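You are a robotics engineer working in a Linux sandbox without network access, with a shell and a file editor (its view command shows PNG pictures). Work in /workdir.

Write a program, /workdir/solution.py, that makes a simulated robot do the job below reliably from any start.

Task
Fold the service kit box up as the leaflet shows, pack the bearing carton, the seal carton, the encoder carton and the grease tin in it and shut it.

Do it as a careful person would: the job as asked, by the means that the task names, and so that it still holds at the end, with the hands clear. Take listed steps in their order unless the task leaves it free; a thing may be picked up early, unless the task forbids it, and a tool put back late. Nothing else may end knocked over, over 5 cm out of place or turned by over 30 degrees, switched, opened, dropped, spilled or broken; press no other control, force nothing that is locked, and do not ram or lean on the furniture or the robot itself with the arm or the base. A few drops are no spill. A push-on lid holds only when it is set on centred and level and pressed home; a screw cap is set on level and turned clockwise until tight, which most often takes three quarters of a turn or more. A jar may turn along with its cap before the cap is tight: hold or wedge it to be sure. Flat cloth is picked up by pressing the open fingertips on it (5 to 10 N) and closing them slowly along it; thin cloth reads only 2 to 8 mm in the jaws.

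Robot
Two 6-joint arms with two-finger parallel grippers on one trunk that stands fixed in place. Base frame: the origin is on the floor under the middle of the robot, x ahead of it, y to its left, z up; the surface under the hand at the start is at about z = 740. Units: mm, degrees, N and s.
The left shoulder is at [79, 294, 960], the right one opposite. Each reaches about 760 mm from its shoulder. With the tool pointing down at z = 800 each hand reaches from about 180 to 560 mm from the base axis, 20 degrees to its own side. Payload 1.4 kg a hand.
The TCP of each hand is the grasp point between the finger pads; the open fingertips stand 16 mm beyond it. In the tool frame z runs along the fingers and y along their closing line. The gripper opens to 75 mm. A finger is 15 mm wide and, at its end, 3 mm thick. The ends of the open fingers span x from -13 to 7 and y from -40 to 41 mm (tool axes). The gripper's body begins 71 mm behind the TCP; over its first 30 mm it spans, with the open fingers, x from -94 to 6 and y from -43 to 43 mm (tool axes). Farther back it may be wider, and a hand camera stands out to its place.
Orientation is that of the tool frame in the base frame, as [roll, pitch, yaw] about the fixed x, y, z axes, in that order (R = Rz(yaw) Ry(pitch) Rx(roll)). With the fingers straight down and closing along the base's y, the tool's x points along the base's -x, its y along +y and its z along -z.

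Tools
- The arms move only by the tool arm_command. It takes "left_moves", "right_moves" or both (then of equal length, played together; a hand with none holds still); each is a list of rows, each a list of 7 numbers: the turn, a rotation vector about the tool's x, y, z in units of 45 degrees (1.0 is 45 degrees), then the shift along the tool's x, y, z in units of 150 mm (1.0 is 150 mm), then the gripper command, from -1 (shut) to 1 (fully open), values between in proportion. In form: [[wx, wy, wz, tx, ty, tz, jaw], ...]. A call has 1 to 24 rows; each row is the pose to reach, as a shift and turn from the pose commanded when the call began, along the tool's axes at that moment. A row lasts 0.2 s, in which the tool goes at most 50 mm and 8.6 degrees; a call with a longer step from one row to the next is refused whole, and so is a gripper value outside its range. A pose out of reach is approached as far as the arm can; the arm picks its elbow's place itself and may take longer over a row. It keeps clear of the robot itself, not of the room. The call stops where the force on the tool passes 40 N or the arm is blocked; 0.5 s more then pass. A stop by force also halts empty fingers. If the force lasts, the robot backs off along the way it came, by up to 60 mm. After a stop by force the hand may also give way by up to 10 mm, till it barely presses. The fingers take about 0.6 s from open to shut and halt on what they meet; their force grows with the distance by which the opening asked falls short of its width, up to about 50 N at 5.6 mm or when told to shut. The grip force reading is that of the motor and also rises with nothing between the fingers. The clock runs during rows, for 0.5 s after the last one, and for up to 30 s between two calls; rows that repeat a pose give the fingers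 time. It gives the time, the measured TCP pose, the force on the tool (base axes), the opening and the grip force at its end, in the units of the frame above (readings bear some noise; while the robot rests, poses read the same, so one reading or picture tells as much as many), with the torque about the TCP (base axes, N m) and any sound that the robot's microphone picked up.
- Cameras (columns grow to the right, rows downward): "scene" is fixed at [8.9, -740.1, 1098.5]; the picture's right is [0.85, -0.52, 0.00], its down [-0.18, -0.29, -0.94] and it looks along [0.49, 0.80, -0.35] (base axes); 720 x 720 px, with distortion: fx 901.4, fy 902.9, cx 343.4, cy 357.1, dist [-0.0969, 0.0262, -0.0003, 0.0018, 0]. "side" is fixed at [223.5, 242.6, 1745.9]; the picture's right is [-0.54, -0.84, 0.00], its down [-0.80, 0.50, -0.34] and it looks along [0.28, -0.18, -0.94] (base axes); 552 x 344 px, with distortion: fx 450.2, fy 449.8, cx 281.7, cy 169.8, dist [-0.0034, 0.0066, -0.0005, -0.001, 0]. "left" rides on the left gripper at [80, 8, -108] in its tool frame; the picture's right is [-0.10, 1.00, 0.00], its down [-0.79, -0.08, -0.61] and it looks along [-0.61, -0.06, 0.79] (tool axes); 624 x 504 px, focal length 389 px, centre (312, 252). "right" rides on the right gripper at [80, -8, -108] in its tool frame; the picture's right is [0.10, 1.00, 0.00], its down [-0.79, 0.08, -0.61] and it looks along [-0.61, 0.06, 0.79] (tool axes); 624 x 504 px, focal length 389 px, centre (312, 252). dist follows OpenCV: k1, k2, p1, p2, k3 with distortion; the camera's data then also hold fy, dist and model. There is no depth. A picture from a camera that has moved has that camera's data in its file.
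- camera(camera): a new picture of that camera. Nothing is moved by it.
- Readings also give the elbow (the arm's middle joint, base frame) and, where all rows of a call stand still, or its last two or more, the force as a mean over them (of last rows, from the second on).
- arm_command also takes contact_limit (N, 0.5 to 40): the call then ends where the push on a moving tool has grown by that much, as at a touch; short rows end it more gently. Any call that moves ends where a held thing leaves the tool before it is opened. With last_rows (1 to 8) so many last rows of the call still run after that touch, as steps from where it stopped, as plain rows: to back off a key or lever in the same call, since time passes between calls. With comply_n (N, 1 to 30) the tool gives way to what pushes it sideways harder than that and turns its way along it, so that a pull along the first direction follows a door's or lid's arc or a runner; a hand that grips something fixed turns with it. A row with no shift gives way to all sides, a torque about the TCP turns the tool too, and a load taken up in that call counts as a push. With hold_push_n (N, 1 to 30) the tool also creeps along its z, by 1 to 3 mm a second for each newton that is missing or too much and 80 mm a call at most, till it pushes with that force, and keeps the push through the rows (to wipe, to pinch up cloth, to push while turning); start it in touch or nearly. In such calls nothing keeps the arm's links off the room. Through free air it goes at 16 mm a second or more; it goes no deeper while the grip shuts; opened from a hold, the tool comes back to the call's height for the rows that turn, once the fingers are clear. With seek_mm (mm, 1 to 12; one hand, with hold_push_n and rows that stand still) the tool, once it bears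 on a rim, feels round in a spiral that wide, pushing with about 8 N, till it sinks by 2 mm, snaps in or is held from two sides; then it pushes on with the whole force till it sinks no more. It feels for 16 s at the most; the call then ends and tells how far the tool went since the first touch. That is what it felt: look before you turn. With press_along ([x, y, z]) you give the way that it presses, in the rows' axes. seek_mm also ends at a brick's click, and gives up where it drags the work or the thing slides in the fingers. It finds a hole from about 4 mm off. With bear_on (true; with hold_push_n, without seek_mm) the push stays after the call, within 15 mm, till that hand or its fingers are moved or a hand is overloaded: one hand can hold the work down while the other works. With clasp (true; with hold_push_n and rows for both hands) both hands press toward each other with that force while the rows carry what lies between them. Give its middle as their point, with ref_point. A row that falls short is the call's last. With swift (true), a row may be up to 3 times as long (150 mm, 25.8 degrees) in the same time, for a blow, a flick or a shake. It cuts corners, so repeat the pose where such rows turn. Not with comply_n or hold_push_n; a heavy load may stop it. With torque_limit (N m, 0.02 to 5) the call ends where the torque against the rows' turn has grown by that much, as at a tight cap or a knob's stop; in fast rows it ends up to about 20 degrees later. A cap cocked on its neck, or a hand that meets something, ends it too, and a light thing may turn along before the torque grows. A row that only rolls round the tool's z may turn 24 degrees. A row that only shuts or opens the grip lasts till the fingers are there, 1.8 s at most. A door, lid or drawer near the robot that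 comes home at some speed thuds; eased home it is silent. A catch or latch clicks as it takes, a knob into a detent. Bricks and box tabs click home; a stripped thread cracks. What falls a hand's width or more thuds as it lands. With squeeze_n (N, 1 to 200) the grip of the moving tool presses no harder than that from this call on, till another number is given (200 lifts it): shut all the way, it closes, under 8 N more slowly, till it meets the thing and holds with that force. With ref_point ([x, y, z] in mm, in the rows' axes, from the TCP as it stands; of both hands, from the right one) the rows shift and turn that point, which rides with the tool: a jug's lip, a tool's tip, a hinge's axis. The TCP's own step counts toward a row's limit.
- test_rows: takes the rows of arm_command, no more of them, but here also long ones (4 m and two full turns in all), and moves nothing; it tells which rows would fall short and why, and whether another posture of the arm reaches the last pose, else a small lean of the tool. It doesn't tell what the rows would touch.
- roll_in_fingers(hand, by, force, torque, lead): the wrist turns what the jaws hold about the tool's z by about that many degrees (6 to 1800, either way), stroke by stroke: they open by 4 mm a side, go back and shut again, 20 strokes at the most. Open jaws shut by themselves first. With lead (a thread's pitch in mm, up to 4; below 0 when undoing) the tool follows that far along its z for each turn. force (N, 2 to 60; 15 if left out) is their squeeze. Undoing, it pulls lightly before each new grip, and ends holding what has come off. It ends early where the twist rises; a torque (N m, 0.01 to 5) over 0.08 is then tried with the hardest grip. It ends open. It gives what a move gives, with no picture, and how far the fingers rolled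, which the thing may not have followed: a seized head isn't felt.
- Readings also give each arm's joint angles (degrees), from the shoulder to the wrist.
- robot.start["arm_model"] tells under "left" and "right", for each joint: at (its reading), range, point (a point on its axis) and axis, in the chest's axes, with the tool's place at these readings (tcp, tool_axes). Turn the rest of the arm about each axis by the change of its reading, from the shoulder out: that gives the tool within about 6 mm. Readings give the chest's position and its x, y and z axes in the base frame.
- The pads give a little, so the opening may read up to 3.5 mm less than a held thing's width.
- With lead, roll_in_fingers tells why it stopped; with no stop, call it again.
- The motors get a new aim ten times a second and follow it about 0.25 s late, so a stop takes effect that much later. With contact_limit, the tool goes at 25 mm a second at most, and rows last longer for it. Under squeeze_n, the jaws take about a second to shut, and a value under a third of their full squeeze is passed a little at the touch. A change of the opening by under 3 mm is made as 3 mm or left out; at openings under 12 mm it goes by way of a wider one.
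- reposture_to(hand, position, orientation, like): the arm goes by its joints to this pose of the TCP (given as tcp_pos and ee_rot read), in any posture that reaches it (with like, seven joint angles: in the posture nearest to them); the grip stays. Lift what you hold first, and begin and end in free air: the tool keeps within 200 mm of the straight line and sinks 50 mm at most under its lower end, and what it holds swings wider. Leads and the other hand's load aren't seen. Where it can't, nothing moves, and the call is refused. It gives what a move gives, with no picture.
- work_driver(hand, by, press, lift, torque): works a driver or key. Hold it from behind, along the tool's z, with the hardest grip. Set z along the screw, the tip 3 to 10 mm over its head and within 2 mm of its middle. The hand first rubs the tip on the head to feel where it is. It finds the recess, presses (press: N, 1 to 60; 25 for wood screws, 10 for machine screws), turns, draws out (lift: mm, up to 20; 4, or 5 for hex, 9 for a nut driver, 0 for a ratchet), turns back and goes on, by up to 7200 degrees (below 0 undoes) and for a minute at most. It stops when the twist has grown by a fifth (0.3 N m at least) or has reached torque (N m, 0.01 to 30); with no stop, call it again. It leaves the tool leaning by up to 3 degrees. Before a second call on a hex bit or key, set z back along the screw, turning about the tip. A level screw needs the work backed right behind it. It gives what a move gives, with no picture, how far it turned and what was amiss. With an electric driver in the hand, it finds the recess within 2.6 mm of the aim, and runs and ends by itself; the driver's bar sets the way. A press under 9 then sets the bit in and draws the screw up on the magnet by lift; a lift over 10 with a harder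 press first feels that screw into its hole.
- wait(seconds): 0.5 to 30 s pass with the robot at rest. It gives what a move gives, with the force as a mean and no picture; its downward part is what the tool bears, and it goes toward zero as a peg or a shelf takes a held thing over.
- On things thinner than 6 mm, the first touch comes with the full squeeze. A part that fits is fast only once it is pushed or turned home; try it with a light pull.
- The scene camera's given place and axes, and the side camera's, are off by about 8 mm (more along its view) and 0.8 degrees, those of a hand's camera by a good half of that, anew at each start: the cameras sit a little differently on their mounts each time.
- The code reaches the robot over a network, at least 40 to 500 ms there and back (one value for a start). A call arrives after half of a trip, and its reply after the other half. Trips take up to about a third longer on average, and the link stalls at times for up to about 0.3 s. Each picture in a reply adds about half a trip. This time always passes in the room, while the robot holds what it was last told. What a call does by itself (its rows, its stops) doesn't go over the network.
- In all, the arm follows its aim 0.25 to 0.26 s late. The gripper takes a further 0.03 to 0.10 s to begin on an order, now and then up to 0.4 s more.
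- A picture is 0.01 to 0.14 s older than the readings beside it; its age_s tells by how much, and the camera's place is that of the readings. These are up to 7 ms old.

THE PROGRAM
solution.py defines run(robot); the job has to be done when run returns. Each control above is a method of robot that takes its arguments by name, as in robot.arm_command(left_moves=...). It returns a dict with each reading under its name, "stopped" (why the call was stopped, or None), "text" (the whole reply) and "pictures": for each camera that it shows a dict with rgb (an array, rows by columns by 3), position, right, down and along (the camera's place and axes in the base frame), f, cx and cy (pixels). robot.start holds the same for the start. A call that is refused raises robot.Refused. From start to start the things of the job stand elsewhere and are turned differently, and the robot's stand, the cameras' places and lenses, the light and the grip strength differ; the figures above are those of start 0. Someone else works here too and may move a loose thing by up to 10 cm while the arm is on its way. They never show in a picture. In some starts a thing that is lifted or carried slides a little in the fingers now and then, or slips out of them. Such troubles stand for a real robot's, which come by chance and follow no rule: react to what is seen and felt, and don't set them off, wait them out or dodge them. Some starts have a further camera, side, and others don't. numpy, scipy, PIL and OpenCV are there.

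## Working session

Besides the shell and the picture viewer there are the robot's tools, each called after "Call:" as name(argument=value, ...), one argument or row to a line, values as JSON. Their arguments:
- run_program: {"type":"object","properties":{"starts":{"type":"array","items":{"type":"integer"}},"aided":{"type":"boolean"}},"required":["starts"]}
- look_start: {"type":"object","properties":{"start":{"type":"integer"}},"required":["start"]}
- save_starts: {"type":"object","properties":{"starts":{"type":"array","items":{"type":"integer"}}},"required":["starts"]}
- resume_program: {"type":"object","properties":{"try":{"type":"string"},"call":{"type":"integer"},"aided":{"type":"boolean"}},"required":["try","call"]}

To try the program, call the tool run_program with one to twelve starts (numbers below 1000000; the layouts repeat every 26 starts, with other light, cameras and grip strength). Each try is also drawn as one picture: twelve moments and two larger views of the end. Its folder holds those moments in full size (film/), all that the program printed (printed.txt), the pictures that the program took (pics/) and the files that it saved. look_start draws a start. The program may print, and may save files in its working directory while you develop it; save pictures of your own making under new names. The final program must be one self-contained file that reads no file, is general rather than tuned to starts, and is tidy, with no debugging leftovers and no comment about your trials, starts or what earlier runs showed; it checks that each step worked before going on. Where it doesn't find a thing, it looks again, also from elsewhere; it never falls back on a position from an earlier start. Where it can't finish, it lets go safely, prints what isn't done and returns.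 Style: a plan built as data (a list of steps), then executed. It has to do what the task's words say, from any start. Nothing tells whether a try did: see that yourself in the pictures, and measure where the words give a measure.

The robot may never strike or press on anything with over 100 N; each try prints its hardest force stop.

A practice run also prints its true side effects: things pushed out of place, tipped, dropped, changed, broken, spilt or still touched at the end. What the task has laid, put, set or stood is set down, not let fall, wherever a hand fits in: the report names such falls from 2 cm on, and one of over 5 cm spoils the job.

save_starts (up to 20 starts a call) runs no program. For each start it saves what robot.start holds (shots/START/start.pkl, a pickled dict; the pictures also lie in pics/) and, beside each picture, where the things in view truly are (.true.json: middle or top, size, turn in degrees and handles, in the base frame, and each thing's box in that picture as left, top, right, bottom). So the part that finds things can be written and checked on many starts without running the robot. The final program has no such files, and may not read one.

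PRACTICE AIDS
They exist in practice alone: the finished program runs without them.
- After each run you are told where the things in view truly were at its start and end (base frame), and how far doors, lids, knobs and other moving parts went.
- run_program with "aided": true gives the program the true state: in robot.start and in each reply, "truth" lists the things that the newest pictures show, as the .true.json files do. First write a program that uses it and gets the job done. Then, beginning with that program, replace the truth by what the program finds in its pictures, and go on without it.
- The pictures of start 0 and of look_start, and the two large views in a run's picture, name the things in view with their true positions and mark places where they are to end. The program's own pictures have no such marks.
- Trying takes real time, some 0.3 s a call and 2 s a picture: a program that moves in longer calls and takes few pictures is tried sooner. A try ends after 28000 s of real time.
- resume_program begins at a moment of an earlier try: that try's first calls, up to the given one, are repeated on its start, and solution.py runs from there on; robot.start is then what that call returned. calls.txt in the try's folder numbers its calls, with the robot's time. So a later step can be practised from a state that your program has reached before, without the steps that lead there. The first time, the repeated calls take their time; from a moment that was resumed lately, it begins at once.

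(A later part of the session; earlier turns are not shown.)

```bash
cd /workdir/dev; cat p7d_lid.py p7e_pack.py p7f_main.py x3.py dbg.py
```

```text
# ------------------------------------------------------------------ the lid

class LidStep(Step):
    """The helping hand holds the box by a wall, at its front."""

    def touched(self):
        return family("back")

    def creases(self):
        return {"back": (0, 45), "lid": (0, 25)}

    def helpers(self, job, box):
        return hold_ways(box, {"front": (-40, 0, 40), "side+": (-48,), "side-": (-48,)})

    def rank_helpers(self, job, ways, box):
        return job.plan(ways, box, FRONT_PANELS)

    def act(self, job, worker, helper):
        grip = hold(job, helper)
        job.move(helper.hand, replace(grip, force=-12 * EZ))
        job.approach(worker)
        self.work(job, worker)
        release(job, helper.hand, grip)
        job.look(worker.hand, helper.hand, folds=self.creases())


class Peel(LidStep):
    """Take the lid off the table by its flap."""

    def done(self, job):
        return lid_slope(job.box) > self.least

    @staticmethod
    def path(box, crease, end):
        shapes = [box.folded({"back": back, "lid": min(back / 2, 10), "flap": box.angles["flap"] - min(back / 4, 5)})
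                  for back in np.linspace(box.angles["back"], end, 8)]
        return [wall_grip(crease, shape, 0) for shape in shapes]

    def workers(self, job, box):
        ways = []
        for (hand, crease, cost), end in product(stances(box, "flap", (-25, 0, 25)), (55, 48, 42)):
            path = self.path(box, crease, end)
            goals = [drawn_back(path[0], 55), drawn_back(path[0], 0), path[-1], drawn_back(path[2], 55)]
            ways.append(Way(hand, goals, cost + (55 - end) / 8, (crease, end)))
        return ways

    def work(self, job, way):
        hand, path = way.hand, self.path(job.box, *way.detail)
        shift = job.aim(hand, drawn_back(path[0], 35))
        job.move(hand, path[0].shifted(shift, jaw=36), step=20)
        job.move(hand, path[0].shifted(shift), hold=3, squeeze_n=20)
        job.move(hand, *path)
        job.aim(hand, path[-1], 3)
        job.move(hand, *path[:1:-1], *(drawn_back(path[2], by) for by in (0, 0, 55)))


# The lid's way: the back wall's angle and the lid's, how far along the lid the leading fingertip is,
# the hand's roll, its opening and its push. At the end the other finger stands behind the back wall.
LID_WAY = np.array([(8, 0, 125, -70, 0, 0), (20, 2, 124, -70, 0, 0.5), (32, 6, 120, -70, 0, 1), (50, 9, 100, -66, 0, 1.5),
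                    (75, 10, 78, -58, 0, 2), (91, 14, 62, -48, 0, 2.5), (90, 30, 60, -42, OPEN, 2.5), (90, 45, 60, -38, OPEN, 3),
                    (90, 68, 60, -38, OPEN, 3.5), (90, 90, 60, -34, OPEN, 6)])
FLEX = 0.4  # mm that a fingertip yields to each newton without the readings showing it


def lid_slope(box):
    return box.angles["back"] + box.angles["lid"]


def lid_goal(box, crease, slope):
    """The leading fingertip on the lid's outer face, when the lid has turned this far in all."""
    back, lid, along, roll, jaw, push = (np.interp(slope, LID_WAY[:, :2].sum(1), column) for column in LID_WAY.T)
    crease, shape = crease.on(box), box.folded({"back": back, "lid": lid})
    off = np.interp(slope, (8, 22, 38, 140, 150), (17, 11, 4, 3.5, 1.5))
    point = shape.on("lid", crease.stance[0], LID_V + along, FLEX * push - off)
    return Goal(point, crease.axes(roll), jaw, vec(0, crease.camera * jaw / 2, TIP), push * crease.ray(slope + 90))


def push_ways(box, end):
    ways = []
    for hand, crease, _ in stances(box, "back", (-30, 0, 30), (-40, -25, -10, 10, 25, 40)):
        goals = [lid_goal(box, crease, slope) for slope in np.linspace(lid_slope(box), end, 5)]
        behind = goals[0].slack().shifted(85 * crease.out)
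        ways.append(Way(hand, [behind] + goals, (abs(crease.lean) + abs(crease.stance[0])) / 60, crease))
    return ways


def push_lid(job, way, begin, end, shifts):
    for slope in [s for s in (30, 50, 70, 88, 104, 120, 135, 144, 150, 155) if begin + 3 < s <= end]:
        job.track({way.hand: lid_goal(job.box, way.detail, slope)}, shifts, step=20)
        job.note("  slope %.0f" % slope, shifts[way.hand].round(), job.arms[way.hand].load.round(), job.spy.angles())


def get_under_lid(job, way):
    first = lid_goal(job.box, way.detail, lid_slope(job.box))
    job.move(way.hand, first.shifted(job.aim(way.hand, first.slack().shifted(85 * way.detail.out), 2) - 3 * EZ))


class Raise(LidStep):
    """Push the lid up till the back wall stands, which sets its crease."""

    def workers(self, job, box):
        return push_ways(box, 104)

    def rank_helpers(self, job, ways, box):
        return job.plan(ways, box.folded({"back": 90, "lid": 18}), FRONT_PANELS)

    def work(self, job, way):
        get_under_lid(job, way)
        push_lid(job, way, lid_slope(job.box), 104, {way.hand: np.zeros(3)})
        back = [lid_goal(job.box, way.detail, slope).slack() for slope in (85, 70, 55, 40)]
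        job.move(way.hand, *back, back[-1].shifted(70 * way.detail.out))


class Shut(Step):
    """One hand pushes the lid over. The other one first keeps the box from sliding, then steers the flap in."""
    LEAN, TUCK = 54.0, 155.0

    def done(self, job):
        return lid_slope(job.box) > 172 and job.box.angles["flap"] > 72

    def touched(self):
        return family("back")

    def creases(self):
        return {"back": (20, 95), "lid": (0, 95)}

    def from_front(self, box, v, height, push=0.0):
        """The open hand leans so far that its fingers' sloping edges stand upright."""
        return Goal(box.at(0, v, height), tool_axes(box.yaw - 90, self.LEAN), OPEN, vec(-1, 0, TIP), push * box.axes[:, 1])

    def on_flap(self, box, slope, flap, push):
        """The fingertips on the flap's outer face, near its edge."""
        shape = box.folded({"back": 90, "lid": slope - 90, "flap": flap})
        _, v, height = (shape.on("flap", 0, FLAP_V + 35, -CARD / 2) - box.at(0, 0)) @ box.axes
        return self.from_front(box, v, max(height, 60), push)

    def workers(self, job, box):
        return push_ways(box, self.TUCK)

    def helpers(self, job, box):
        goals = [self.from_front(box, v, height) for v, height in ((-118, 36), (-83, 36), (-64, 68))]
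        return [Way(hand, goals) for hand in HANDS]

    def rank_helpers(self, job, ways, box):
        return job.plan(ways, box, family("back"))

    def act(self, job, worker, helper):
        front, rear, shifts = helper.hand, worker.hand, {worker.hand: np.zeros(3)}
        job.approach(helper)
        ahead, stop = -job.box.axes[:, 1], self.from_front(job.box, -HALF_V - CARD / 2, 36)
        job.move(front, stop.shifted(job.aim(front, stop.shifted(10 * ahead)) - ahead), step=8)
        job.approach(worker)
        get_under_lid(job, worker)
        push_lid(job, worker, lid_slope(job.box), 135, shifts)
        job.ck()
        job.look(front, folds={"back": (85, 95), "lid": (25, 65)})
        box = job.box
        beside = self.on_flap(box, self.TUCK, box.angles["flap"], 0).shifted(20 * ahead)
        job.move(front, job.arms[front].goal.shifted(30 * ahead), beside.shifted(15 * ahead))
        push_lid(job, worker, 135, self.TUCK, shifts)
        shifts[front] = job.aim(front, beside)
        for slope, flap, push in ((155, 76, 1), (155, 90, 2), (156, 104, 3), (160, 103, 3), (164, 101, 3), (168, 98, 3), (171, 96, 2)):
            on_lid, on_flap = lid_goal(box, worker.detail, slope), self.on_flap(box, slope, flap, push)
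            job.track({front: on_flap, rear: replace(on_lid, force=on_lid.force + 0.5 * push * ahead)}, shifts, 0.5, step=10)
            job.note("  tuck", slope, flap, [shifts[h].round() for h in (front, rear)], job.spy.angles())
        free = on_flap.slack().shifted(shifts[front])
        job.follow({front: [free, free.shifted(40 * ahead + 10 * EZ)], rear: [on_lid.shifted(shifts[rear])]}, step=12)
        home = lid_goal(box, worker.detail, 180).shifted(shifts[rear])
        job.move(rear, home, step=12, hold=3)
        job.move(rear, home.slack(), home.slack().shifted(70 * EZ - 30 * ahead))
        for name in ("wing+", "wing-", "flap"):
            job.belief.assume([FOLD[name]], 89, 1.0)
        job.look(front, rear, folds={"back": (80, 95), "lid": (55, 95)})


# ------------------------------------------------------------------ packing

CELLS = {"encoder carton": (-39, 33), "grease tin": (40, 36), "seal carton": (40, -29), "bearing carton": (-40, -33)}
CARRY_LEANS = (-20, 0, 15, 30, 40, 48)
PAD = vec(-1, 0, 9)


class Pack(Step):
    """Put a thing down in its corner of the box."""

    def done(self, job):
        """It lies in the box, clear of where the wings and the flap will come."""
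        if self.name not in job.things:
            return False
        thing = job.things[self.name]
        points = corners((-1, 1), (-1, 1), [0]) * thing.half * (0.8 if "tin" in self.name else 1) @ thing.axes.T + thing.centre
        return bool((np.abs((points - job.box.at(0, 4)) @ job.box.axes)[:, :2] < (83, 72)).all())

    def creases(self):
        return {}

    def prepare(self, job):
        job.find(self.name)

    def outcome(self, box):
        return box

    @staticmethod
    def astride(foot, facing, lean, jaw):
        """The middle of the pads over a place, and the fingertips just clear of it."""
        axes = tool_axes(facing, lean)
        return Goal(foot + (3.5 + (axes @ (PAD - tip_point(lean)))[2]) * EZ, axes, jaw, PAD)

    def grasp(self, thing, turn, lean):
        return self.astride(thing.centre - thing.half[2] * EZ, heading(thing.axes[:, 0]) + turn, lean, OPEN)

    def pickers(self, job):
        thing, ways, round_ = job.things[self.name], [], "tin" in self.name
        for turn, lean, hand in product(range(0, 360, 15), CARRY_LEANS, HANDS):
            width, askew = 2 * thing.half[int((turn + 45) % 180 < 90)], 0 if round_ else abs(wrap(4 * turn)) / 4
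            if width < 55 and askew < 20:
                down = self.grasp(thing, turn, lean)
                ways.append(Way(hand, [down.shifted(85 * EZ), down], abs(lean - 5) / 60 + askew / 10, (turn, lean, width)))
        return ways

    def workers(self, job, box):
        ways = []
        for facing, lean, hand in product(range(0, 360, 90), CARRY_LEANS, HANDS):
            down = self.astride(box.at(*CELLS[self.name]), box.yaw + facing, lean, 60)
            ways.append(Way(hand, [down.shifted(85 * EZ), down], 0.5 * ("encoder" in self.name and facing % 180 > 0), (facing, lean)))
        return ways

    def choose(self, job, box):
        picks, places = job.plan(self.pickers(job), job.box, [self.name]), job.plan(self.workers(job, box), box, CELLS)
        pairs = [(a, b) for a, b in product(picks, places) if a.hand == b.hand and a.detail[1] == b.detail[1]]
        if not pairs:
            raise Trouble("it cannot be both taken and set down")
        pick, place = min(pairs, key=lambda pair: pair[0].cost + pair[1].cost)
        return replace(pick, cost=0.0), place

    def act(self, job, pick, place):
        hand, arm, (turn, lean, width), cell = pick.hand, job.arms[pick.hand], pick.detail, CELLS[self.name]
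        before = job.things[self.name]
        job.travel(hand, pick.goals[0])
        if not job.spot(self.name, job.look(hand), before.centre, 60):
            raise Trouble("it is not where it was")
        thing = job.things[self.name]
        turned = wrap(2 * (heading(thing.axes[:, 0]) - heading(before.axes[:, 0]))) / 2
        if thing.half[0] - thing.half[1] < 3:
            turned, width = wrap(4 * turned) / 4, 2 * thing.half[0]
        if np.linalg.norm(thing.centre - before.centre) > 25 or abs(turned) > 20:
            raise Trouble("it has moved")
        down = self.grasp(replace(thing, axes=before.axes), turn + turned, lean)
        down = down.shifted(job.aim(hand, down.shifted(24 * EZ)))
        job.move(hand, down, step=15)
        job.move(hand, replace(down, jaw=0), hold=3, squeeze_n=20)
        job.note("  gripped", arm.width, width, arm.at(down.offset).round(), arm.load.round(1))
        if abs(arm.width - width) > 9:
            raise Trouble("the fingers did not close on it")
        job.held[hand] = self.name
        job.move(hand, down.shifted(85 * EZ, jaw=0), carrying=True)
        job.travel(hand, replace(place.goals[0], jaw=0))
        job.look(hand)
        down = self.astride(job.box.at(*cell), job.box.yaw + place.detail[0], lean, 0)
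        down = down.shifted(job.aim(hand, down.shifted(60 * EZ)))
        job.move(hand, down.shifted(10 * EZ), replace(down, force=-5 * EZ), step=15, carrying=True)
        job.note("  set", arm.width, (arm.at(down.offset) - job.box.at(*cell, 4)).round(), arm.load.round(1))
        job.held[hand] = None
        job.move(hand, replace(down, jaw=width + 12), hold=2)
        job.move(hand, down.shifted(85 * EZ, jaw=width + 12))
        if not job.spot(self.name, job.look(hand), down.point, 90):
            raise Trouble("it is not seen in the box")
        job.note("  at", ((job.things[self.name].centre - job.box.at(0, 0)) @ job.box.axes).round())


# ----------------------------------------------------------------- the plan

ATTEMPTS = 6


def make_plan(job):
    """The steps in the leaflet's order, but that the lid's wings and flap are creased while it lies flat.
    If no side is in easy reach, one of these comes first: the blank is then slid by it."""
    near, far = "-+" if cosd(job.box.yaw) > 0 else "+-"
    sides = [[Pinch(name, 35, STARTED), Fold(name, 66, 55)] for name in ("side" + near, "side" + far)]
    rims = [[Pinch(name, 35, STARTED), Fold(name, *angles)]
            for name, angles in (("wing" + far, (87, 83, 172)), ("wing" + near, (87, 83, 172)), ("flap", (68, 60, 130)))]
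    ease = {steps[0].name: sum(effort(job, step, job.box)[0] for step in steps) for steps in sides + rims}
    easiest = lambda steps: ease[steps[0].name]
    sides.sort(key=easiest)
    plan = list(min(rims, key=easiest)) if easiest(sides[0]) > 2 * GOOD_ENOUGH else []
    plan += sides[0] + sides[1] + [Press(steps[0].name, 89, 83) for steps in sides]
    plan += [Twist(f"{end} ear{mark}", 91, 80) for end in ("front", "back") for mark in (near, far)]
    plan += [Curl("top", 25, 21), Hoist("front", 28, 18), Roll("inner", 100, 90)]
    plan += sum(rims, []) + [Peel("back", 15, 11), Raise("back", 35, 27)]
    return plan + [Pack(name) for name in CELLS] + [Shut("lid", 90)]


def carry_out(job, plan):
    """Do the steps in their order. Returns those that are left undone."""
    for k, step in enumerate(plan):
        troubled = False
        for attempt in range(ATTEMPTS + 1):
            try:
                if troubled:
                    job.review(step.creases())
                troubled = False
                if step.done(job) or attempt == ATTEMPTS:
                    break
                step.prepare(job)
                step.act(job, *arrange(job, plan[k:], step.comfort + 3 * bool(attempt)))
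            except Trouble as trouble:
                print(f"{step}: {trouble}")
                job.note("TROUBLE", step, trouble)
                job.let_go()
                troubled = True
        if troubled or not step.done(job):
            return plan[k:]
        job.ck()
    return []


TRUE={'side-':'left side','side+':'right side','front ear-':'left front ear','front ear+':'right front ear','back ear-':'left back ear','back ear+':'right back ear','front':'front wall','top':'wall top','inner':'inner wall','back':'back wall','lid':'lid','wing-':'left lid wing','wing+':'right lid wing','flap':'lid flap'}
SHORT={n:''.join(w[0] for w in n.split())+(n[-1] if n[-1] in '+-' else n[1]) for n in TRUE}
import time,copy
HELP=True; DEEP=False
def defl(a): return '%.0fmm %.0f°'%(np.linalg.norm(a.commanded[0]-a.read_tcp),np.linalg.norm(turn_of(a.commanded[1].T@a.read_axes)))
def plain(v):
    if isinstance(v,(Goal,Block)): return ('$',type(v).__name__,dict(v.__dict__))
    return {k:plain(x) for k,x in v.items()} if isinstance(v,dict) else copy.deepcopy(v)
def unplain(v):
    if isinstance(v,tuple) and len(v)==3 and isinstance(v[0],str) and v[0]=='$': return globals()[v[1]](**v[2])
    return {k:unplain(x) for k,x in v.items()} if isinstance(v,dict) else copy.deepcopy(v)
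def state(j): return plain({'arms':{h:a.__dict__ for h,a in j.arms.items()},'belief':{k:v for k,v in j.belief.__dict__.items() if k!='body'},'job':{k:v for k,v in j.__dict__.items() if k not in('body','arms','belief','spy','t0','plan_')}})
def set_state(j,d):
    d=unplain(d); j.__dict__.update(d['job']); j.belief.__dict__.update(d['belief'])
    for h,a in j.arms.items(): a.__dict__.update(d['arms'][h])
class Aided(Job):
    def __init__(s,spy):
        if not {'left','right'}<=set(spy.start.get('pictures') or {}): spy.start=pickle.load(open('/workdir/shots/17/start.pkl','rb'))
        super().__init__(spy); s.spy=spy; s.t0=time.time()
    def compare(s):
        T=s.spy.T; b=s.box
        if '' not in T: return 'box %.0f,%.0f,%.1f '%(*b.centre,b.yaw)+' '.join('%s=%.0f'%(SHORT[n],b.angles[n]) for n in TRUE if b.angles[n]>1.5)
        t=T['']; out='box %.0f,%.0f,%.0f d(%.0f,%.0f,%.1f) '%(*b.centre,b.yaw,*(b.centre-t['centre'][:2]),wrap(2*(b.yaw-t['yaw']))/2)
        for n in TRUE:
            v=T.get(TRUE[n],{'now':0})['now']
            if max(v,b.angles[n])>1.5: out+='%s=%.0f%s '%(SHORT[n],v,'(%+.0f)'%(b.angles[n]-v) if abs(b.angles[n]-v)>2.5 else '')
        return out
    def survey(s):
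        views=super().survey(); T=s.spy.T
        s.spy.say('survey',s.compare(),'edge',s.edge,[agreement(v,s.box) for v in views],[(n[0],None if b is None else (b.centre-T[n]['centre'] if n in T else b.centre)[:2].round().tolist()) for n,b in s.things.items()],{h:a.error.round(1).tolist() for h,a in s.arms.items()},'t=%.0f/%.0f'%(s.body.reply['time'],time.time()-s.t0)); s.ck()
    def look(s,*cams,**kw):
        d,n,t=state(s),s.spy.n,time.process_time(); tips={h:(a.at()-s.box.at(0,0))@s.box.axes for h,a in s.arms.items()}; views=None
        try:
            views=super().look(*cams,**kw); return views
        finally:
            pickle.dump((d,cams,kw,dict(s.spy.T),s.spy.n),open(f'look_{n}.pkl','wb'))
            jump=[((s.arms[h].at()-s.box.at(0,0))@s.box.axes-tips[h]).round().astype(int).tolist() for h in cams if h in HANDS]
            s.spy.say('look',''.join(c[0] for c in cams),','.join(SHORT[n] for n in named(kw.get('folds') or {})),jump,'LOST' if views is None else [agreement(v,s.box) for v in views],s.compare(),'t=%.0f/%.0f/%.1f'%(s.body.reply['time'],time.time()-s.t0,time.process_time()-t))
            if HELP and '' in s.spy.T:
                for n in TRUE:
                    v=s.spy.T.get(TRUE[n],{'now':0})['now']
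                    if abs(v-s.box.angles[n])>6: s.belief.assume([FOLD[n]],v,1.0); s.spy.say('HELPED',n)
    def note(s,tag,*a):
        if len(a)==2 and isinstance(a[1],Crease):
            h,c=a; m=s.arms[h]; o=s.arms[other(h)]; R=m.pose()[1]; f=lambda off:'(%.0f,%.0f)'%((m.at(off)-c.point)@c.out,(m.at(off)-c.point)@c.up)
            s.spy.say('  ',tag,'out',f(c.outer_tip(m.width)),'in',f(c.inner_tip(m.width)),'ph%.0f'%math.degrees(math.atan2(R[:,2]@c.out,-R[:,2]@c.up)),'w%.0f S%.0f'%(m.width,m.grip),m.load.round().astype(int).tolist(),defl(m),'|',o.load.round().astype(int).tolist(),s.spy.angles())
            if DEEP:
                dq=inverse(h,*m.commanded)-m.q; pl,sp,tcp,_=chain(h,m.q); J=np.hstack([np.cross(sp,tcp-pl)/1000,sp]); W=-np.r_[m.load,s.body.reply[h+'_wrist_torque']]
                s.spy.say('      dq',dq.round(1).tolist(),'Kdq',(np.radians(dq)*JOINT_STIFFNESS).round(2).tolist(),'tau',(J@W).round(2).tolist())
        else: s.spy.say(tag,*a)
    def ck(s): pickle.dump((state(s),s.spy.T),open(f'ck_{s.spy.n}.pkl','wb')); s.spy.say('CHECKPOINT',s.spy.n)
    def back(s,run,n):
        d,s.spy.T=pickle.load(open(f'/workdir/runs/{run}/ck_{n}.pkl','rb')); set_state(s,d); s.spy.n=n
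def from_step(job,name,count=99,attempts=1):
    global ATTEMPTS, effort
    ATTEMPTS=attempts; keep=effort; effort=lambda *a:(0,None); plan=make_plan(job); effort=keep
    job.spy.say('LEFT',[str(s) for s in carry_out(job,plan[[str(s) for s in plan].index(name):][:count])])


# ---- development aids
import pickle, os, glob
class Spy:
    """Wraps the robot: counts calls, keeps the truth, logs."""
    def __init__(s, robot):
        s.r=robot; s.start=robot.start; s.Refused=robot.Refused; s.n=0; s.T={}; s.log=[]; s.take(robot.start); s.f=open('trace.txt','w')
    def take(s, r):
        new={t['name'].replace('service kit box','').strip():t for t in r.get('truth') or []}
        s.T.update(new)
        if '' in s.T:
            b=s.T['']; R=rot(EZ,b['yaw']); loc=lambda p:(np.array(p)-b['centre'])@R
            for child,parent,k,sg,h in (('lid','back wall',1,1,81.6),('wall top','front wall',1,-1,81.6)):
                if child in new and parent not in new:
                    p=loc(new[child]['pivot']); s.T[parent]={'now':math.degrees(math.atan2(p[2],sg*p[k]-h))}
    def __getattr__(s, name):
        def call(**kw):
            r=getattr(s.r,name)(**kw); s.n+=1; s.take(r)
            s.log.append((s.n,name,{k:v for k,v in r.items() if k!='pictures'},{c:{k:v for k,v in p.items() if k!='rgb'} for c,p in (r.get('pictures') or {}).items()}))
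            for x in r['text'].split('\n'):
                if 'reach' in x or 'heard' in x or 'leant' in x or x.startswith('stopped'): s.say('   !',x[:150])
            return r
        return call
    def say(s,*a):
        print(s.n,*a,file=s.f); s.f.flush()
    def ang(s,*names): return '/'.join('%.0f'%s.T[x]['now'] if x in s.T else '?' for x in names)
    def box(s):
        t=s.T['']; return vec(t['centre'][0],t['centre'][1],743),t['yaw']
    def angles(s):
        if '' not in s.T: return ''
        t=s.T['']; return ' '.join(f"{''.join(w[0] for w in k.split())}={v['now']:.0f}" for k,v in s.T.items() if 'now' in v and abs(v['now'])>1.5)+" @%.0f,%.0f,%.0f"%(*t['centre'][:2],t['yaw'])
    def dump(s): pickle.dump(s.log,open('log.pkl','wb'))
```

```bash
cd /workdir/dev; cat p2_robot.py p6_plan.py p3_box.py
```

```text
# ------------------------------------------------------------------ motion

OPEN, TIP = 75.0, 16.0
WORK_MIDDLE = vec(400, 0, 750)
MOST_GIVE = 102.0  # an arm that trails its command by much more counts as blocked


def true_pose(hand, q, error):
    """The TCP's pose, given the errors of the six readings and of the arm's mount."""
    tcp, axes = forward(hand, q + error[:6])
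    tilt = turned_by(error[9:12])
    return (tcp - WORK_MIDDLE) @ tilt.T + WORK_MIDDLE + error[6:9], tilt @ axes


class Trouble(Exception):
    """A step did not go as planned."""


@dataclass
class Goal:
    """A point of the tool, where it is to be, and the force it is to exert there."""
    point: np.ndarray
    axes: np.ndarray
    jaw: float
    offset: np.ndarray = field(default_factory=lambda: vec(0, 0, TIP))
    force: np.ndarray = field(default_factory=lambda: np.zeros(3))
    moment: np.ndarray = field(default_factory=lambda: np.zeros(3))

    @property
    def tcp(self):
        return self.point - apply(self.axes, self.offset)

    @classmethod
    def stack(cls, goals):
        return cls(*(np.array([getattr(g, f.name) for g in goals], float) for f in fields(cls)))

    def slack(self, **changes):
        return replace(self, force=0 * self.force, moment=0 * self.moment, **changes)

    def shifted(self, by, **changes):
        return replace(self, point=self.point + by, **changes)

    def toward(self, other, share):
        mix = lambda a, b: a + (b - a) * share
        offset = mix(self.offset, other.offset)
        axes = self.axes @ turned_by(turn_of(self.axes.T @ other.axes) * share)
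        return Goal(mix(self.point, other.point), axes, mix(self.jaw, other.jaw), offset,
                    mix(self.force, other.force), mix(self.moment, other.moment))


class Arm:
    """One arm: what it was last told, what it reads, and how far the readings are off."""

    def __init__(self, name, reply):
        self.name = name
        self.error = np.zeros(12)
        self.read(reply)
        self.commanded = (self.read_tcp, self.read_axes)
        self.jaw = min(self.width, OPEN)
        self.settle()

    def read(self, reply):
        get = lambda key: np.array(reply[f"{self.name}_{key}"], float)
        self.read_tcp = get("tcp_pos")
        self.read_axes = Rotation.from_euler("xyz", get("ee_rot"), degrees=True).as_matrix()
        self.q = inverse(self.name, self.read_tcp, self.read_axes)
        self.width, self.grip = float(get("grip_width")), float(get("finger_force"))
        self.load = get("ft_force")

    def pose(self):
        return true_pose(self.name, self.q, self.error)

    def at(self, offset=(0, 0, TIP)):
        tcp, axes = self.pose()
        return tcp + axes @ np.asarray(offset, float)

    def settle(self):
        """Take the commanded pose as the start of the next path."""
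        tcp, axes = true_pose(self.name, inverse(self.name, *self.commanded), self.error)
        self.goal = Goal(tcp + TIP * axes[:, 2], axes, self.jaw)

    def demands(self, goal):
        """The joint readings at a goal, how much farther the joints are sent for its force, and the way that this asks of the TCP."""
        back = turned_by(-self.error[9:])
        tcp, point = ((p - WORK_MIDDLE - self.error[6:9]) @ back.T + WORK_MIDDLE for p in (goal.tcp, goal.point))
        q = inverse(self.name, tcp, back @ goal.axes)
        turns, give = yielding(self.name, q, point, goal.force, goal.moment)
        return q - self.error[:6], turns * (MOST_GIVE / np.maximum(give, MOST_GIVE))[..., None], give

    def joints_for(self, goal):
        return sum(self.demands(goal)[:2])


class Body:
    """Both arms and the cameras."""

    def __init__(self, robot):
        self.robot = robot
        self.reply = robot.start
        self.arms = {h: Arm(h, robot.start) for h in HANDS}
        self.sounds = []

    def picture(self, camera):
        return self.robot.camera(camera=camera)["pictures"][camera]

    def stay(self, hand, reply):
        """Command the pose that a hand reads, so that its next rows begin from a known one."""
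        with suppress(self.robot.Refused):
            self.robot.reposture_to(hand=hand, position=reply[f"{hand}_tcp_pos"], orientation=reply[f"{hand}_ee_rot"],
                                    like=reply[f"{hand}_joint angles"])

    def paced(self, stops, step, turn):
        """Rows through the stops, given as (joint angles, jaw) per hand, none of them too long."""
        rows = {h: [(inverse(h, *self.arms[h].commanded), self.arms[h].jaw)] for h in stops}
        for k in range(max(map(len, stops.values()))):
            legs = {h: (rows[h][-1], s[min(k, len(s) - 1)]) for h, s in stops.items()}
            count = 1
            for h, ((a, _), (b, _)) in legs.items():
                tcp, axes = forward(h, np.clip(np.linspace(a, b, 21), JOINT_LOW, JOINT_HIGH))
                turns = turn_of(axes[:-1].transpose(0, 2, 1) @ axes[1:])
                count = max(count, math.ceil(20 * np.linalg.norm(np.diff(tcp, axis=0), axis=1).max() / step),
                            math.ceil(20 * np.linalg.norm(turns, axis=1).max() / turn))
            for h, ((a, jaw_a), (b, jaw_b)) in legs.items():
                rows[h] += zip(np.linspace(a, b, count + 1)[1:], np.linspace(jaw_a, jaw_b, count + 1)[1:])
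        return {h: r[1:] for h, r in rows.items()}

    def play(self, stops, step=45.0, turn=8.0, carrying=False, **options):
        """Run the hands through their stops together. True if they got to the end."""
        while all(stops.values()):
            rows, moves, last = self.paced(stops, step, turn), {}, {}
            for h, r in rows.items():
                tcp0, axes0 = self.arms[h].commanded
                moves[f"{h}_moves"] = []
                for q, jaw in r[:24]:
                    tcp, axes = forward(h, np.clip(q, JOINT_LOW, JOINT_HIGH))
                    row = [*turn_of(axes0.T @ axes) / 45, *axes0.T @ (tcp - tcp0) / 150,
                           np.clip(2 * jaw / OPEN - 1, -1, 1)]
                    moves[f"{h}_moves"].append([float(x) for x in row])
                    last[h] = (tcp, axes), jaw
            self.reply = reply = self.robot.arm_command(**moves, **options)
            self.sounds += re.findall(r"click|thud|crack", "".join(re.findall(r"heard:.*", reply["text"])))
            short = [h for h in rows if f"{h} hand out of reach" in reply["text"]]
            for h, arm in self.arms.items():
                arm.read(reply)
                if h in rows:
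                    arm.commanded, arm.jaw = last[h]
                    if reply["stopped"] or h in short:
                        arm.commanded = (arm.read_tcp, arm.read_axes)
            for h in short * (not reply["stopped"]):
                self.stay(h, reply)
            slipped = re.search(r"row (\d+).*held thing left", reply["stopped"] or "")
            if short or reply["stopped"] and (carrying or not slipped):
                for h in rows:
                    self.arms[h].settle()
                return False
            done = min(int(slipped[1]), len(r) - 1) if slipped else 24
            stops = {h: r[done:] for h, r in rows.items()}
        return True

    def follow(self, paths, step=30.0, turn=6.0, hold=0, **options):
        """Move the hands through their goals together, on straight lines."""
        stops = {h: [] for h in paths}
        for k in range(max(map(len, paths.values()))):
            legs = {h: (self.arms[h].goal, p[min(k, len(p) - 1)]) for h, p in paths.items()}
            count = 1
            for h, (a, b) in legs.items():
                (p0, r0), (p1, r1) = (forward(h, self.arms[h].joints_for(g)) for g in (a, b))
                count = max(count, math.ceil(np.linalg.norm(p1 - p0) / step),
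                            math.ceil(np.linalg.norm(turn_of(r0.T @ r1)) / turn))
            for h, (a, b) in legs.items():
                goals = [a.toward(b, (i + 1) / count) for i in range(count)]
                stops[h] += [(self.arms[h].joints_for(g), g.jaw) for g in goals]
                self.arms[h].goal = b
        return self.play({h: s + s[-1:] * hold for h, s in stops.items()}, 48.0, 8.4, **options)

    def move(self, hand, *goals, **options):
        return self.follow({hand: goals}, **options)


# ---------------------------------------------------------------- planning

@dataclass
class Block:
    """Something in the room that the arms keep clear of."""
    centre: np.ndarray
    axes: np.ndarray
    half: np.ndarray

    def gaps(self, points):
        beyond = np.maximum(np.abs((points - self.centre) @ self.axes) - self.half, 0)
        return np.sqrt((beyond * beyond).sum(-1))


def panel_blocks(box, without=()):
    blocks = []
    for name, (r, t) in list(box.frames().items())[1:]:
        low, high = PANELS[name].outline.min(0), PANELS[name].outline.max(0)
        if name not in without:
            blocks.append(Block(r @ (low + high) / 2 + t, r, (high - low + CARD * EZ) / 2))
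    return blocks


@dataclass
class Way:
    """One way for a hand to do its part: the poses it passes, and how unwelcome the way is."""
    hand: str
    goals: list
    cost: float = 0.0
    detail: object = None
    balls: np.ndarray = None


def unease(gap, scale=8.0):
    """Small where there is room to spare, and prohibitive where there is none."""
    return np.exp(-np.maximum(gap, 0) / scale) * 3 + (gap < 0) * (10 - gap)


PROHIBITIVE = 10.0
REST = {"left": vec(5, 8, 88, 80, 0, 0), "right": vec(-5, 8, 88, 80, 0, 0)}


def other(hand):
    return HANDS[1 - HANDS.index(hand)]


def self_unease(told):
    return unease(trunk_gap(told) - 6) + unease(ball_gaps(told, told, HAND, UPPER) - 10)


def room_unease(points, blocks, part=BEYOND_TIPS):
    points, radii = points[..., part, :], RADII[part]
    gaps = points[..., 2] - TABLE
    for block in blocks:
        gaps = np.minimum(gaps, block.gaps(points))
    return unease((gaps - radii).min(-1) - 2, 5.0)


def off_table(points, edge):
    """Whether a fingertip that is to bear on the table is beyond its edge."""
    return ((points[..., TIPS, 2] < TABLE + 8) & (points[..., TIPS, 0] < edge + 4)).any((-1, -2))


def strain(arm, goals):
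    """How near the joints come to their ends, the arm to being blocked and the wrist to giving way, over a row of goals."""
    slack, turns, give = arm.demands(goals)
    room = np.minimum(joint_room(slack + turns), joint_room(slack)).min(-1)
    overload = np.maximum(np.radians(np.abs(turns)) * JOINT_STIFFNESS - WRIST_TORQUE, 0)[..., 3:].max((-1, -2))
    return unease(room - 3, 6.0) + unease(1.22 * MOST_GIVE - give.max(-1), 20.0) + overload, slack + turns


def stacked(ways):
    return Goal.stack([Goal.stack(w.goals) for w in ways])


def rank(body, ways, blocks, edge, most=300):
    """The ways that are in reach and clear of everything, the best first."""
    ranked = []
    for hand in HANDS:
        own = [w for w in ways if w.hand == hand]
        if not own:
            continue
        goals = stacked(own)
        cost, told = strain(body.arms[hand], goals)
        cost += [w.cost for w in own]
        keep = np.array([k for k in np.argsort(cost)[:2 * most] if cost[k] < PROHIBITIVE], int)
        if len(keep):
            points = [balls(hand, q[keep], goals.jaw[keep]) for q in (told, inverse(hand, goals.tcp, goals.axes))]
            cost = cost[keep] + self_unease(points[0]).max(1) + room_unease(points[1], blocks).max(1)
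            cost += PROHIBITIVE * off_table(points[1], edge)
            ranked += [replace(own[k], cost=c, balls=np.concatenate([p, q]))
                       for k, c, p, q in zip(keep, cost, *points) if c < PROHIBITIVE]
    return sorted(ranked, key=lambda w: w.cost)[:most]


def strain_elsewhere(arm, ways, box, places):
    """The least strain on an arm if the box, and its ways with it, lay at each of the places (x, y, yaw)."""
    own = [w for w in ways if w.hand == arm.name]
    own = own[::len(own) // 60 | 1]
    goals, costs = stacked(own), []
    for part in np.array_split(places, len(places) // 60 + 1):
        turn = rot(EZ, part[:, 2] - box.yaw)[:, None, None]
        point = apply(turn, goals.point - vec(*box.centre, 0)) + (part * (1, 1, 0))[:, None, None]
        moved = Goal(point, turn @ goals.axes, goals.jaw, goals.offset, apply(turn, goals.force), apply(turn, goals.moment))
        costs.append((strain(arm, moved)[0] + [w.cost for w in own]).min(1))
    return np.concatenate(costs)


def best_pair(workers, helpers, extra):
    """The two ways, one for each hand, that go together best."""
    best, lowest = None, np.inf
    for worker in workers:
        costs = np.array([worker.cost + w.cost + extra(worker, w) if w.hand != worker.hand else np.inf for w in helpers])
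        able = np.nonzero(costs < min(lowest, PROHIBITIVE))[0]
        if len(able):
            theirs = np.array([helpers[k].balls for k in able])
            gaps = np.min([ball_gaps(own, theirs, OUTERMOST, OUTERMOST) for own in worker.balls], (0, 2))
            costs = costs[able] + unease(gaps - 10, 12.0)
            if costs.min() < min(lowest, PROHIBITIVE):
                helper, lowest = helpers[able[costs.argmin()]], costs.min()
                best = replace(worker, cost=lowest - helper.cost), helper
    if best is None:
        raise Trouble("the two hands do not both get there")
    return best


def route(body, hand, end, jaw, blocks):
    """Joint angles to pass on a clear way to `end`, or None."""
    arm, idle = body.arms[hand], body.arms[other(hand)]
    start, chance = inverse(hand, *arm.commanded), np.random.default_rng(0)
    still = balls(idle.name, np.array([idle.q, inverse(idle.name, *idle.commanded)]), vec(idle.jaw, idle.jaw))

    def trouble(q):
        told, true = balls(hand, q, jaw), balls(hand, q + arm.error[:6], jaw) + arm.error[6:9]
        crowding = unease(ball_gaps(told[..., None, :, :], still, OUTERMOST, OUTERMOST).min(-1) - 12)
        return self_unease(told) + crowding + room_unease(true, blocks, np.s_[:])

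    def excess(q):
        """Only near its ends may the way be as tight as they are."""
        allowed = 1.5
        for tight, pose in zip(trouble(np.array([start, end])), (start, end)):
            near = np.linalg.norm(forward(hand, q)[0] - forward(hand, pose)[0], axis=-1) < 25
            allowed = np.maximum(allowed, (tight + 0.5) * near)
        return trouble(q) - allowed

    raised = lambda q, by: q + by * vec(0, -1, 0.1, 0.9, 0, 0)
    tries = [[(start, end)], [(raised(start, a), raised(end, b)) for a, b in product((6, 12, 20, 30), repeat=2)]]
    for spread in (8, 12, 25, 40):
        tries.append([tuple(raised(q, 14) + chance.normal(0, spread, 6) * (0.7, 0.5, 0.6, 0.8, 0.7, 1) for q in (start, end))
                      for _ in range(30)])
    for vias in tries:
        corners = np.clip([(start, *via, end) for via in vias], JOINT_LOW + 1, JOINT_HIGH - 1)
        worst = excess(np.linspace(corners[:, :-1], corners[:, 1:], 12, axis=2)).max((1, 2))
        length = np.abs(np.diff(corners, axis=1)).max(2).sum(1)
        for k in np.argsort(worst + length / 60):
            if worst[k] <= 0 and excess(np.linspace(corners[k, :-1], corners[k, 1:], 60, axis=1)).max() <= 0.3:
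                return [q for q, before in zip(corners[k, 1:], corners[k]) if np.abs(q - before).max() > 0.1] or [end]
    return None


# ---------------------------------------------------------- the box's shape
# Box frame: origin in the middle of the floor, u across, v toward the lid.

TABLE, CARD = 740.0, 3.0
HALF_U, HALF_V, WALL = 91.5, 81.6, 53.0
EAR_V, ROLL_V, LID_V, FLAP_V, WING_U = 78.2, 141.5, 134.6, 287.4, 87.0


@dataclass
class Panel:
    parent: str
    pivot: np.ndarray
    axis: np.ndarray
    outline: np.ndarray


def make_panels():
    def panel(parent, pivot, axis, outline):
        points = np.array([(*p, 0) for p in outline], float)
        if np.cross(points, np.roll(points, -1, 0))[:, 2].sum() < 0:
            points = points[::-1]
        return Panel(parent, vec(*pivot, 0), np.asarray(axis, float), points)

    def both_halves(half):
        return half + [(-u, v) for u, v in reversed(half)]

    panels = {
        "floor": panel("", (0, 0), EX, both_halves([(HALF_U, -HALF_V), (HALF_U, HALF_V)])),
        "front": panel("floor", (0, -HALF_V), -EX, both_halves([(HALF_U, -HALF_V), (HALF_U, -LID_V)])),
        "top": panel("front", (0, -LID_V), -EX, both_halves([(89, -LID_V), (89, -ROLL_V)])),
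        "inner": panel("top", (0, -ROLL_V), -EX, both_halves(
            [(89, -ROLL_V), (86.5, -192.2), (68, -192.2), (66, -195), (36, -195), (34, -192.2)])),
        "back": panel("floor", (0, HALF_V), EX, both_halves([(HALF_U, HALF_V), (HALF_U, LID_V)])),
        "lid": panel("back", (0, LID_V), EX, both_halves([(WING_U, LID_V), (WING_U, FLAP_V)])),
        "flap": panel("lid", (0, FLAP_V), EX, both_halves([(82, FLAP_V), (70, 331.8)])),
    }
    ear = [(94, EAR_V), (142.6, EAR_V), (142.6, 118.7), (132.6, 139), (94, 139)]
    wing = [(WING_U, 140.5), (102.5, 148), (119, 167.2), (130.8, 192), (130.8, 264.5), (WING_U, 282)]
    for s, mark in ((1, "+"), (-1, "-")):
        side = [(HALF_U, -EAR_V), (HALF_U + WALL, -EAR_V), (HALF_U + WALL, EAR_V), (HALF_U, EAR_V)]
        panels["side" + mark] = panel("floor", (s * HALF_U, 0), -s * EY, [(s * u, v) for u, v in side])
        panels["wing" + mark] = panel("lid", (s * WING_U, 0), -s * EY, [(s * u, v) for u, v in wing])
        for t, end in ((-1, "front"), (1, "back")):
            panels[f"{end} ear{mark}"] = panel("side" + mark, (0, t * EAR_V), t * EX, [(s * u, t * v) for u, v in ear])
    return panels


PANELS = make_panels()


def edge_samples(spacing=5.0):
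    """Points along the panels' edges: panel index, place, direction."""
    rows = []
    for k, p in enumerate(PANELS.values()):
        for a, b in zip(p.outline, np.roll(p.outline, -1, 0)):
            count = int(np.linalg.norm(b - a) / spacing)
            rows += [(k, a + (b - a) * (i + 0.5) / count, unit(b - a)) for i in range(count)]
    return [np.array(column) for column in zip(*rows)]


def blank_map():
    """The panel that each cell of the flat blank belongs to, four cells to the millimetre."""
    cells = np.full((2800, 2800), 255, np.uint8)
    for k, p in enumerate(PANELS.values()):
        cv2.fillPoly(cells, [(4 * p.outline[:, 1::-1] + 1400).round().astype(np.int32)], k)
    return cells


EDGE_PANEL, EDGE_PLACE, EDGE_ALONG = edge_samples()
BLANK_MAP = blank_map()


@dataclass
class Box:
    """Where the box lies and how far each crease is folded."""
    centre: np.ndarray
    yaw: float
    angles: dict = field(default_factory=lambda: dict.fromkeys(PANELS, 0.0))

    @property
    def axes(self):
        return rot(EZ, self.yaw)

    def at(self, u, v, height=0.0):
        """A place given from the floor's upper face."""
        return vec(*self.centre, TABLE + CARD) + self.axes @ vec(u, v, height)

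    def folded(self, angles):
        return replace(self, angles={**self.angles, **angles})

    def toward(self, other, share):
        return replace(self, centre=self.centre + (other.centre - self.centre) * share, yaw=self.yaw + (other.yaw - self.yaw) * share)

    def distance(self, other):
        """About how far its ends have to go."""
        return np.linalg.norm(other.centre - self.centre) + 3 * abs(wrap(other.yaw - self.yaw))

    def holds(self, point):
        return bool((np.abs((point - self.at(0, 0)) @ self.axes)[:2] < (HALF_U - 12, HALF_V - 12)).all())

    def outline(self):
        """Points along the edges of all panels."""
        return np.concatenate([EDGE_PLACE[EDGE_PANEL == k][::3] @ r.T + t for k, (r, t) in enumerate(list(self.frames().values())[1:])])

    def frames(self):
        out = {"": (self.axes, vec(*self.centre, TABLE + CARD / 2))}
        for name, p in PANELS.items():
            (r, t), own = out[p.parent], rot(p.axis, self.angles[name])
            out[name] = r @ own, t + r @ (p.pivot - own @ p.pivot)
        return out

    def on(self, name, u, v, height=0.0):
        """Where a point of the flat blank has gone with its panel."""
        r, t = self.frames()[name]
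        return r @ vec(u, v, height) + t

    def solids(self):
        """The corners of each panel, given from the box's foot."""
        frames = replace(self, centre=np.zeros(2), yaw=0.0).frames()
        return [(1, (np.vstack([p.outline - CARD / 2 * EZ, p.outline + CARD / 2 * EZ]) @ frames[n][0].T + frames[n][1] - TABLE * EZ))
                for n, p in PANELS.items()]

    def first_hit(self, origin, rays):
        """After how many of its lengths each ray meets the card."""
        nearest = np.full(rays.shape[:-1], np.inf)
        for k, (r, t) in enumerate(list(self.frames().values())[1:]):
            start, ahead = (origin - t) @ r, rays @ r
            for level in (-CARD / 2, CARD / 2):
                far = (level - start[2]) / (ahead[..., 2] + 1e-9)
                cell = np.clip(4 * (start[:2] + far[..., None] * ahead[..., :2]) + 1400.5, 0, 2799).astype(int)
                nearest = np.where((BLANK_MAP[cell[..., 0], cell[..., 1]] == k) & (far > 0), np.minimum(nearest, far), nearest)
        return nearest
```

```bash
cd /workdir; ls runs | tail -20; ls runs/103_start1 | head -50; grep -n "class Press" -A45 runs/103_start1/solution.py 2>/dev/null | head -70
```

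```text
094_start1
094_start16
094_start17
094_start22
094_start3
094_start6
095_start17
096_start17
097_start1
098_start1
099_start1
100_start1
101_start1
102_start1
103_start1
104_start1
104_start17
104_start22
104_start3
104_start6
calls.txt
ck_249.pkl
ck_290.pkl
ck_307.pkl
film
film.png
log.pkl
look_200.pkl
look_208.pkl
look_211.pkl
look_214.pkl
look_226.pkl
look_231.pkl
look_234.pkl
look_246.pkl
look_251.pkl
look_254.pkl
look_267.pkl
look_272.pkl
look_275.pkl
look_287.pkl
look_292.pkl
look_295.pkl
look_304.pkl
pics
printed.txt
solution.py
trace.txt
1709:class Press(Step):
1710-    """The shut fingers push a standing side far over, so that it stays upright. The other hand holds the box down."""
1711-
1712-    def goal(self, crease, rest, angle):
1713-        """From where its ears meet the flat walls, a side resists more and more."""
1714-        moment = crease_moment(self.name, angle) * np.clip((angle - rest) / 55, 0, 1) + 22 * max(angle - 136, 0)
1715-        lever, off, normal = np.interp(angle, (90, 130), (38, 43)), 4.5 + 14 * sind(max(100 - angle, 0)), crease.ray(angle + 90)
1716-        return Goal(crease.point + lever * crease.ray(angle) - off * normal, crease.axes(-6), 0, tip_point(crease.lean), moment / lever * normal)
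1717-
1718-    def beside(self, crease, rest):
1719-        return self.goal(crease, rest, rest).shifted(12 * crease.out)
1720-
1721-    def creases(self):
1722-        return {self.name: (55, 105)}
1723-
1724-    def workers(self, job, box):
1725-        ways, rest = [], box.angles[self.name]
1726-        for hand, crease, cost in stances(box, self.name, flap_of(self.name)[1]):
1727-            beside = self.beside(crease, rest)
1728-            ways.append(Way(hand, [beside.shifted(45 * EZ), beside, *(self.goal(crease, rest, a) for a in (100, 130, 155))], cost, crease))
1729-        return ways
1730-
1731-    def helpers(self, job, box):
1732-        inward = -Crease(box, self.name, 0).out
1733-        far = np.sign(inward @ box.axes[:, 0])
1734-        return pin_ways(box, [(far * u, v, 16) for u in (0, 45) for v in (-110, -40, 40, 110)], 8 * inward)
1735-
1736-    def mismatch(self, worker, helper):
1737-        return ((helper.detail[1] - worker.detail.stance[0]) / 90) ** 2
1738-
1739-    def act(self, job, worker, helper):
1740-        hand, down = worker.hand, pin(job, helper)
1741-        job.approach(worker)
1742-        rest, crease = job.box.angles[self.name], worker.detail.on(job.box)
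1743-        end, beside = overfold(self.angle) + (rest > 76) * min(self.angle - rest, 6), self.beside(crease, rest)
1744-        shift = job.aim(hand, beside)
1745-        for angle in (*np.arange(rest + 10, end - 5, 12), end, end):
1746-            shift = shift + 0.7 * np.clip(braced(job, hand, [self.goal(crease, rest, angle)], shift, down, step=15), -15, 15)
1747-            job.note("%.0f" % angle, hand, crease)
1748-        eased = self.goal(crease, rest, 115).slack()
1749-        job.follow({hand: [self.goal(crease, rest, 130), eased, eased.shifted(45 * EZ)], helper.hand: [down]}, step=20)
1750-        job.look(hand, folds=self.creases())
1751-        unpin(job, helper.hand, down)
1752-
1753-
1754-# ----------------------------------------------------------------- the ears
```

```bash
cd /workdir; cat dev/br.sh dev/t.sh; bash dev/br.sh 104_start3 | cut -c1-220; C=170 bash dev/t.sh 104_start3 98 135
```

```text
#!/bin/bash
# brief: steps, troubles, helped, last look of each step
f=/workdir/runs/$1/trace.txt
python3 - $f ${2:-0} <<'PY'
import sys,re
L=[l.rstrip().replace('np.float64','') for l in open(sys.argv[1]) if l[0].isdigit() and int(l.split()[0])>=int(sys.argv[2])]
last=None;looks=0
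def short(l):
    m=re.search(r'box (\S+) (d\(\S+\))?(.*?)t=(\d+)',l)
    if not m: return ''
    return '@'+m[1]+' '+' '.join(x for x in m[3].split() if re.search(r'\([+-](\d\d|[5-9])\)',x) or x.split('=')[0] in names)+' t='+m[4]
names=[];out=''
for l in L:
    w=l.split()
    if w[1]=='look':
        if len(w)>3 and not w[3].startswith('['): names=w[3].split(','); out+=' '+'/'.join(re.search(r' '+re.escape(n)+r'=(\S+)',l)[1] if re.search(r' '+re.escape(n)+r'=(\S+)',l) else '0' for n in names)
        if 'LOST' in l: out+=' LOST@'+w[0]
        last=l
    elif w[1]=='==':
        names=[]
        if out: print(out,short(last) if last else '')
        out=w[0]+' '+re.sub(r"[\[\]' ]|<.*?>| at 0x\w+>",'',l[l.index('['):]).replace('left','L').replace('right','R'); out=w[0]+' '+l[l.index('==')+3:l.index('[')]+out[len(w[0]):]+' ->'
    elif w[1] in('TROUBLE','HELPED','LEFT','awkward') or (w[1]=='!' and 'click' not in l):
        out+=' {'+' '.join(w[:1]+w[1:])[:95]+'}'
print(out,short(last) if last else '')
PY
#!/bin/bash
# compact raw trace: t.sh run from to [drop-regex]
W=400 bash /workdir/dev/tr.sh $1 $2 $3 | sed -E "s/ (${4:-lbe|rbe|be[-+]|llw|rlw|lf|w[-+]|fl})=-?[0-9]+(\([-+0-9]+\))?//g; s/, /,/g; s/ +/ /g" | cut -c1-${C:-150}
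16 pinch side-  (R,(55,-1,15),0.5) -> 3 @391,-128,-21  t=67
33 pinch side-  (R,(28,-1,0),0.5) -> 5 @381,-125,-21  t=89
49 pinch side-  (R,(55,-1,0),0.6) -> 16 @379,-124,-21  t=110
65 pinch side-  (R,(55,-1,0),0.6) -> 26 @379,-125,-21  t=131
81 pinch side-  (R,(55,-1,0),0.6) -> 60 @379,-125,-20  t=152
98 pinch side+  (R,(-55,1,0),0.7) -> 6 @382,-125,-20  t=174
115 pinch side+  (R,(-55,1,0),0.7) -> 7 @380,-124,-20  t=194
131 pinch side+  (R,(-55,1,0),0.7) -> 5 @379,-123,-20  t=216
148 pinch side+  (R,(-55,1,0),0.7) -> 7 @376,-119,-21  t=236
164 pinch side+  (R,(-55,1,0),0.7) -> 7 @372,-117,-21  t=256
180 pinch side+  (R,(-55,1,0),0.6) -> 13(+5) {197 LEFT ['pinch side+', 'fold side+', 'press side-', 'press side+', 'twist front ear-', 'twist} @368,-113,-22 s+=13(+5) t=278
98 look r s- [[2,1,0]] [(69,0),(299,1)] box 379,-125,-20 d(2,-1,-0.4) s-=60 
98 CHECKPOINT 98
98 CHECKPOINT 98
98 == pinch side+ [('right',(-55,1,0),0.7)]
100 look r [[-3,-3,0]] [(128,0)] box 382,-123,-21 d(5,1,-0.5) s-=60 
107 touch out (51,-4) in (-16,-2) ph-2 w67 S5 [3,0,11] 41mm 6° | [0,1,0] ls=60 @377,-124,-20
109 roll out (51,-6) in (-15,-3) ph-2 w67 S15 [1,0,19] 56mm 6° | [1,0,0] ls=60 @377,-124,-20
110 roll out (50,7) in (-14,-3) ph9 w64 S13 [0,-2,19] 59mm 7° | [1,0,-1] rs=16 ls=60 @377,-124,-20
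111 roll out (36,15) in (-9,-3) ph22 w49 S0 [2,-1,18] 66mm 11° | [1,1,0] rs=6 ls=60 @377,-123,-20
112 roll out (10,10) in (-8,-3) ph36 w22 S0 [1,-1,15] 71mm 13° | [1,-1,1] rs=6 ls=60 @378,-124,-20
115 look r s+ [[-1,1,0]] [(112,0),(223,3)] box 382,-125,-20 d(4,-1,-0.3) s-=60 s+=6 
115 == pinch side+ [('right',(-55,1,0),0.7)]
117 look r [[0,0,0]] [(123,0)] box 382,-125,-20 d(4,-1,-0.5) s-=60 s+=6 
123 touch out (51,-5) in (-18,-2) ph-3 w69 S6 [4,0,11] 40mm 6° | [1,0,0] rs=6 ls=60 @378,-124,-20
125 roll out (51,-7) in (-17,-4) ph-3 w68 S15 [3,0,19] 55mm 6° | [1,-1,0] rs=6 ls=60 @378,-124,-20
126 roll out (48,7) in (-15,-3) ph9 w64 S6 [5,0,19] 57mm 7° | [0,-1,0] rs=21 ls=60 @378,-123,-20
127 roll out (38,14) in (-9,-4) ph21 w50 S0 [-1,-1,18] 66mm 11° | [1,0,0] rs=7 ls=60 @375,-121,-20
128 roll out (11,10) in (-8,-3) ph35 w23 S0 [1,0,16] 71mm 13° | [0,0,1] rs=7 ls=60 @376,-122,-20
131 look r s+ [[2,0,0]] [(112,0),(221,1)] box 380,-124,-20 d(4,-2,-0.4) s-=60 s+=7 
131 == pinch side+ [('right',(-55,1,0),0.7)]
133 look r [[0,0,0]] [(124,0)] box 380,-123,-21 d(4,-1,-0.5) s-=60 s+=7 
```

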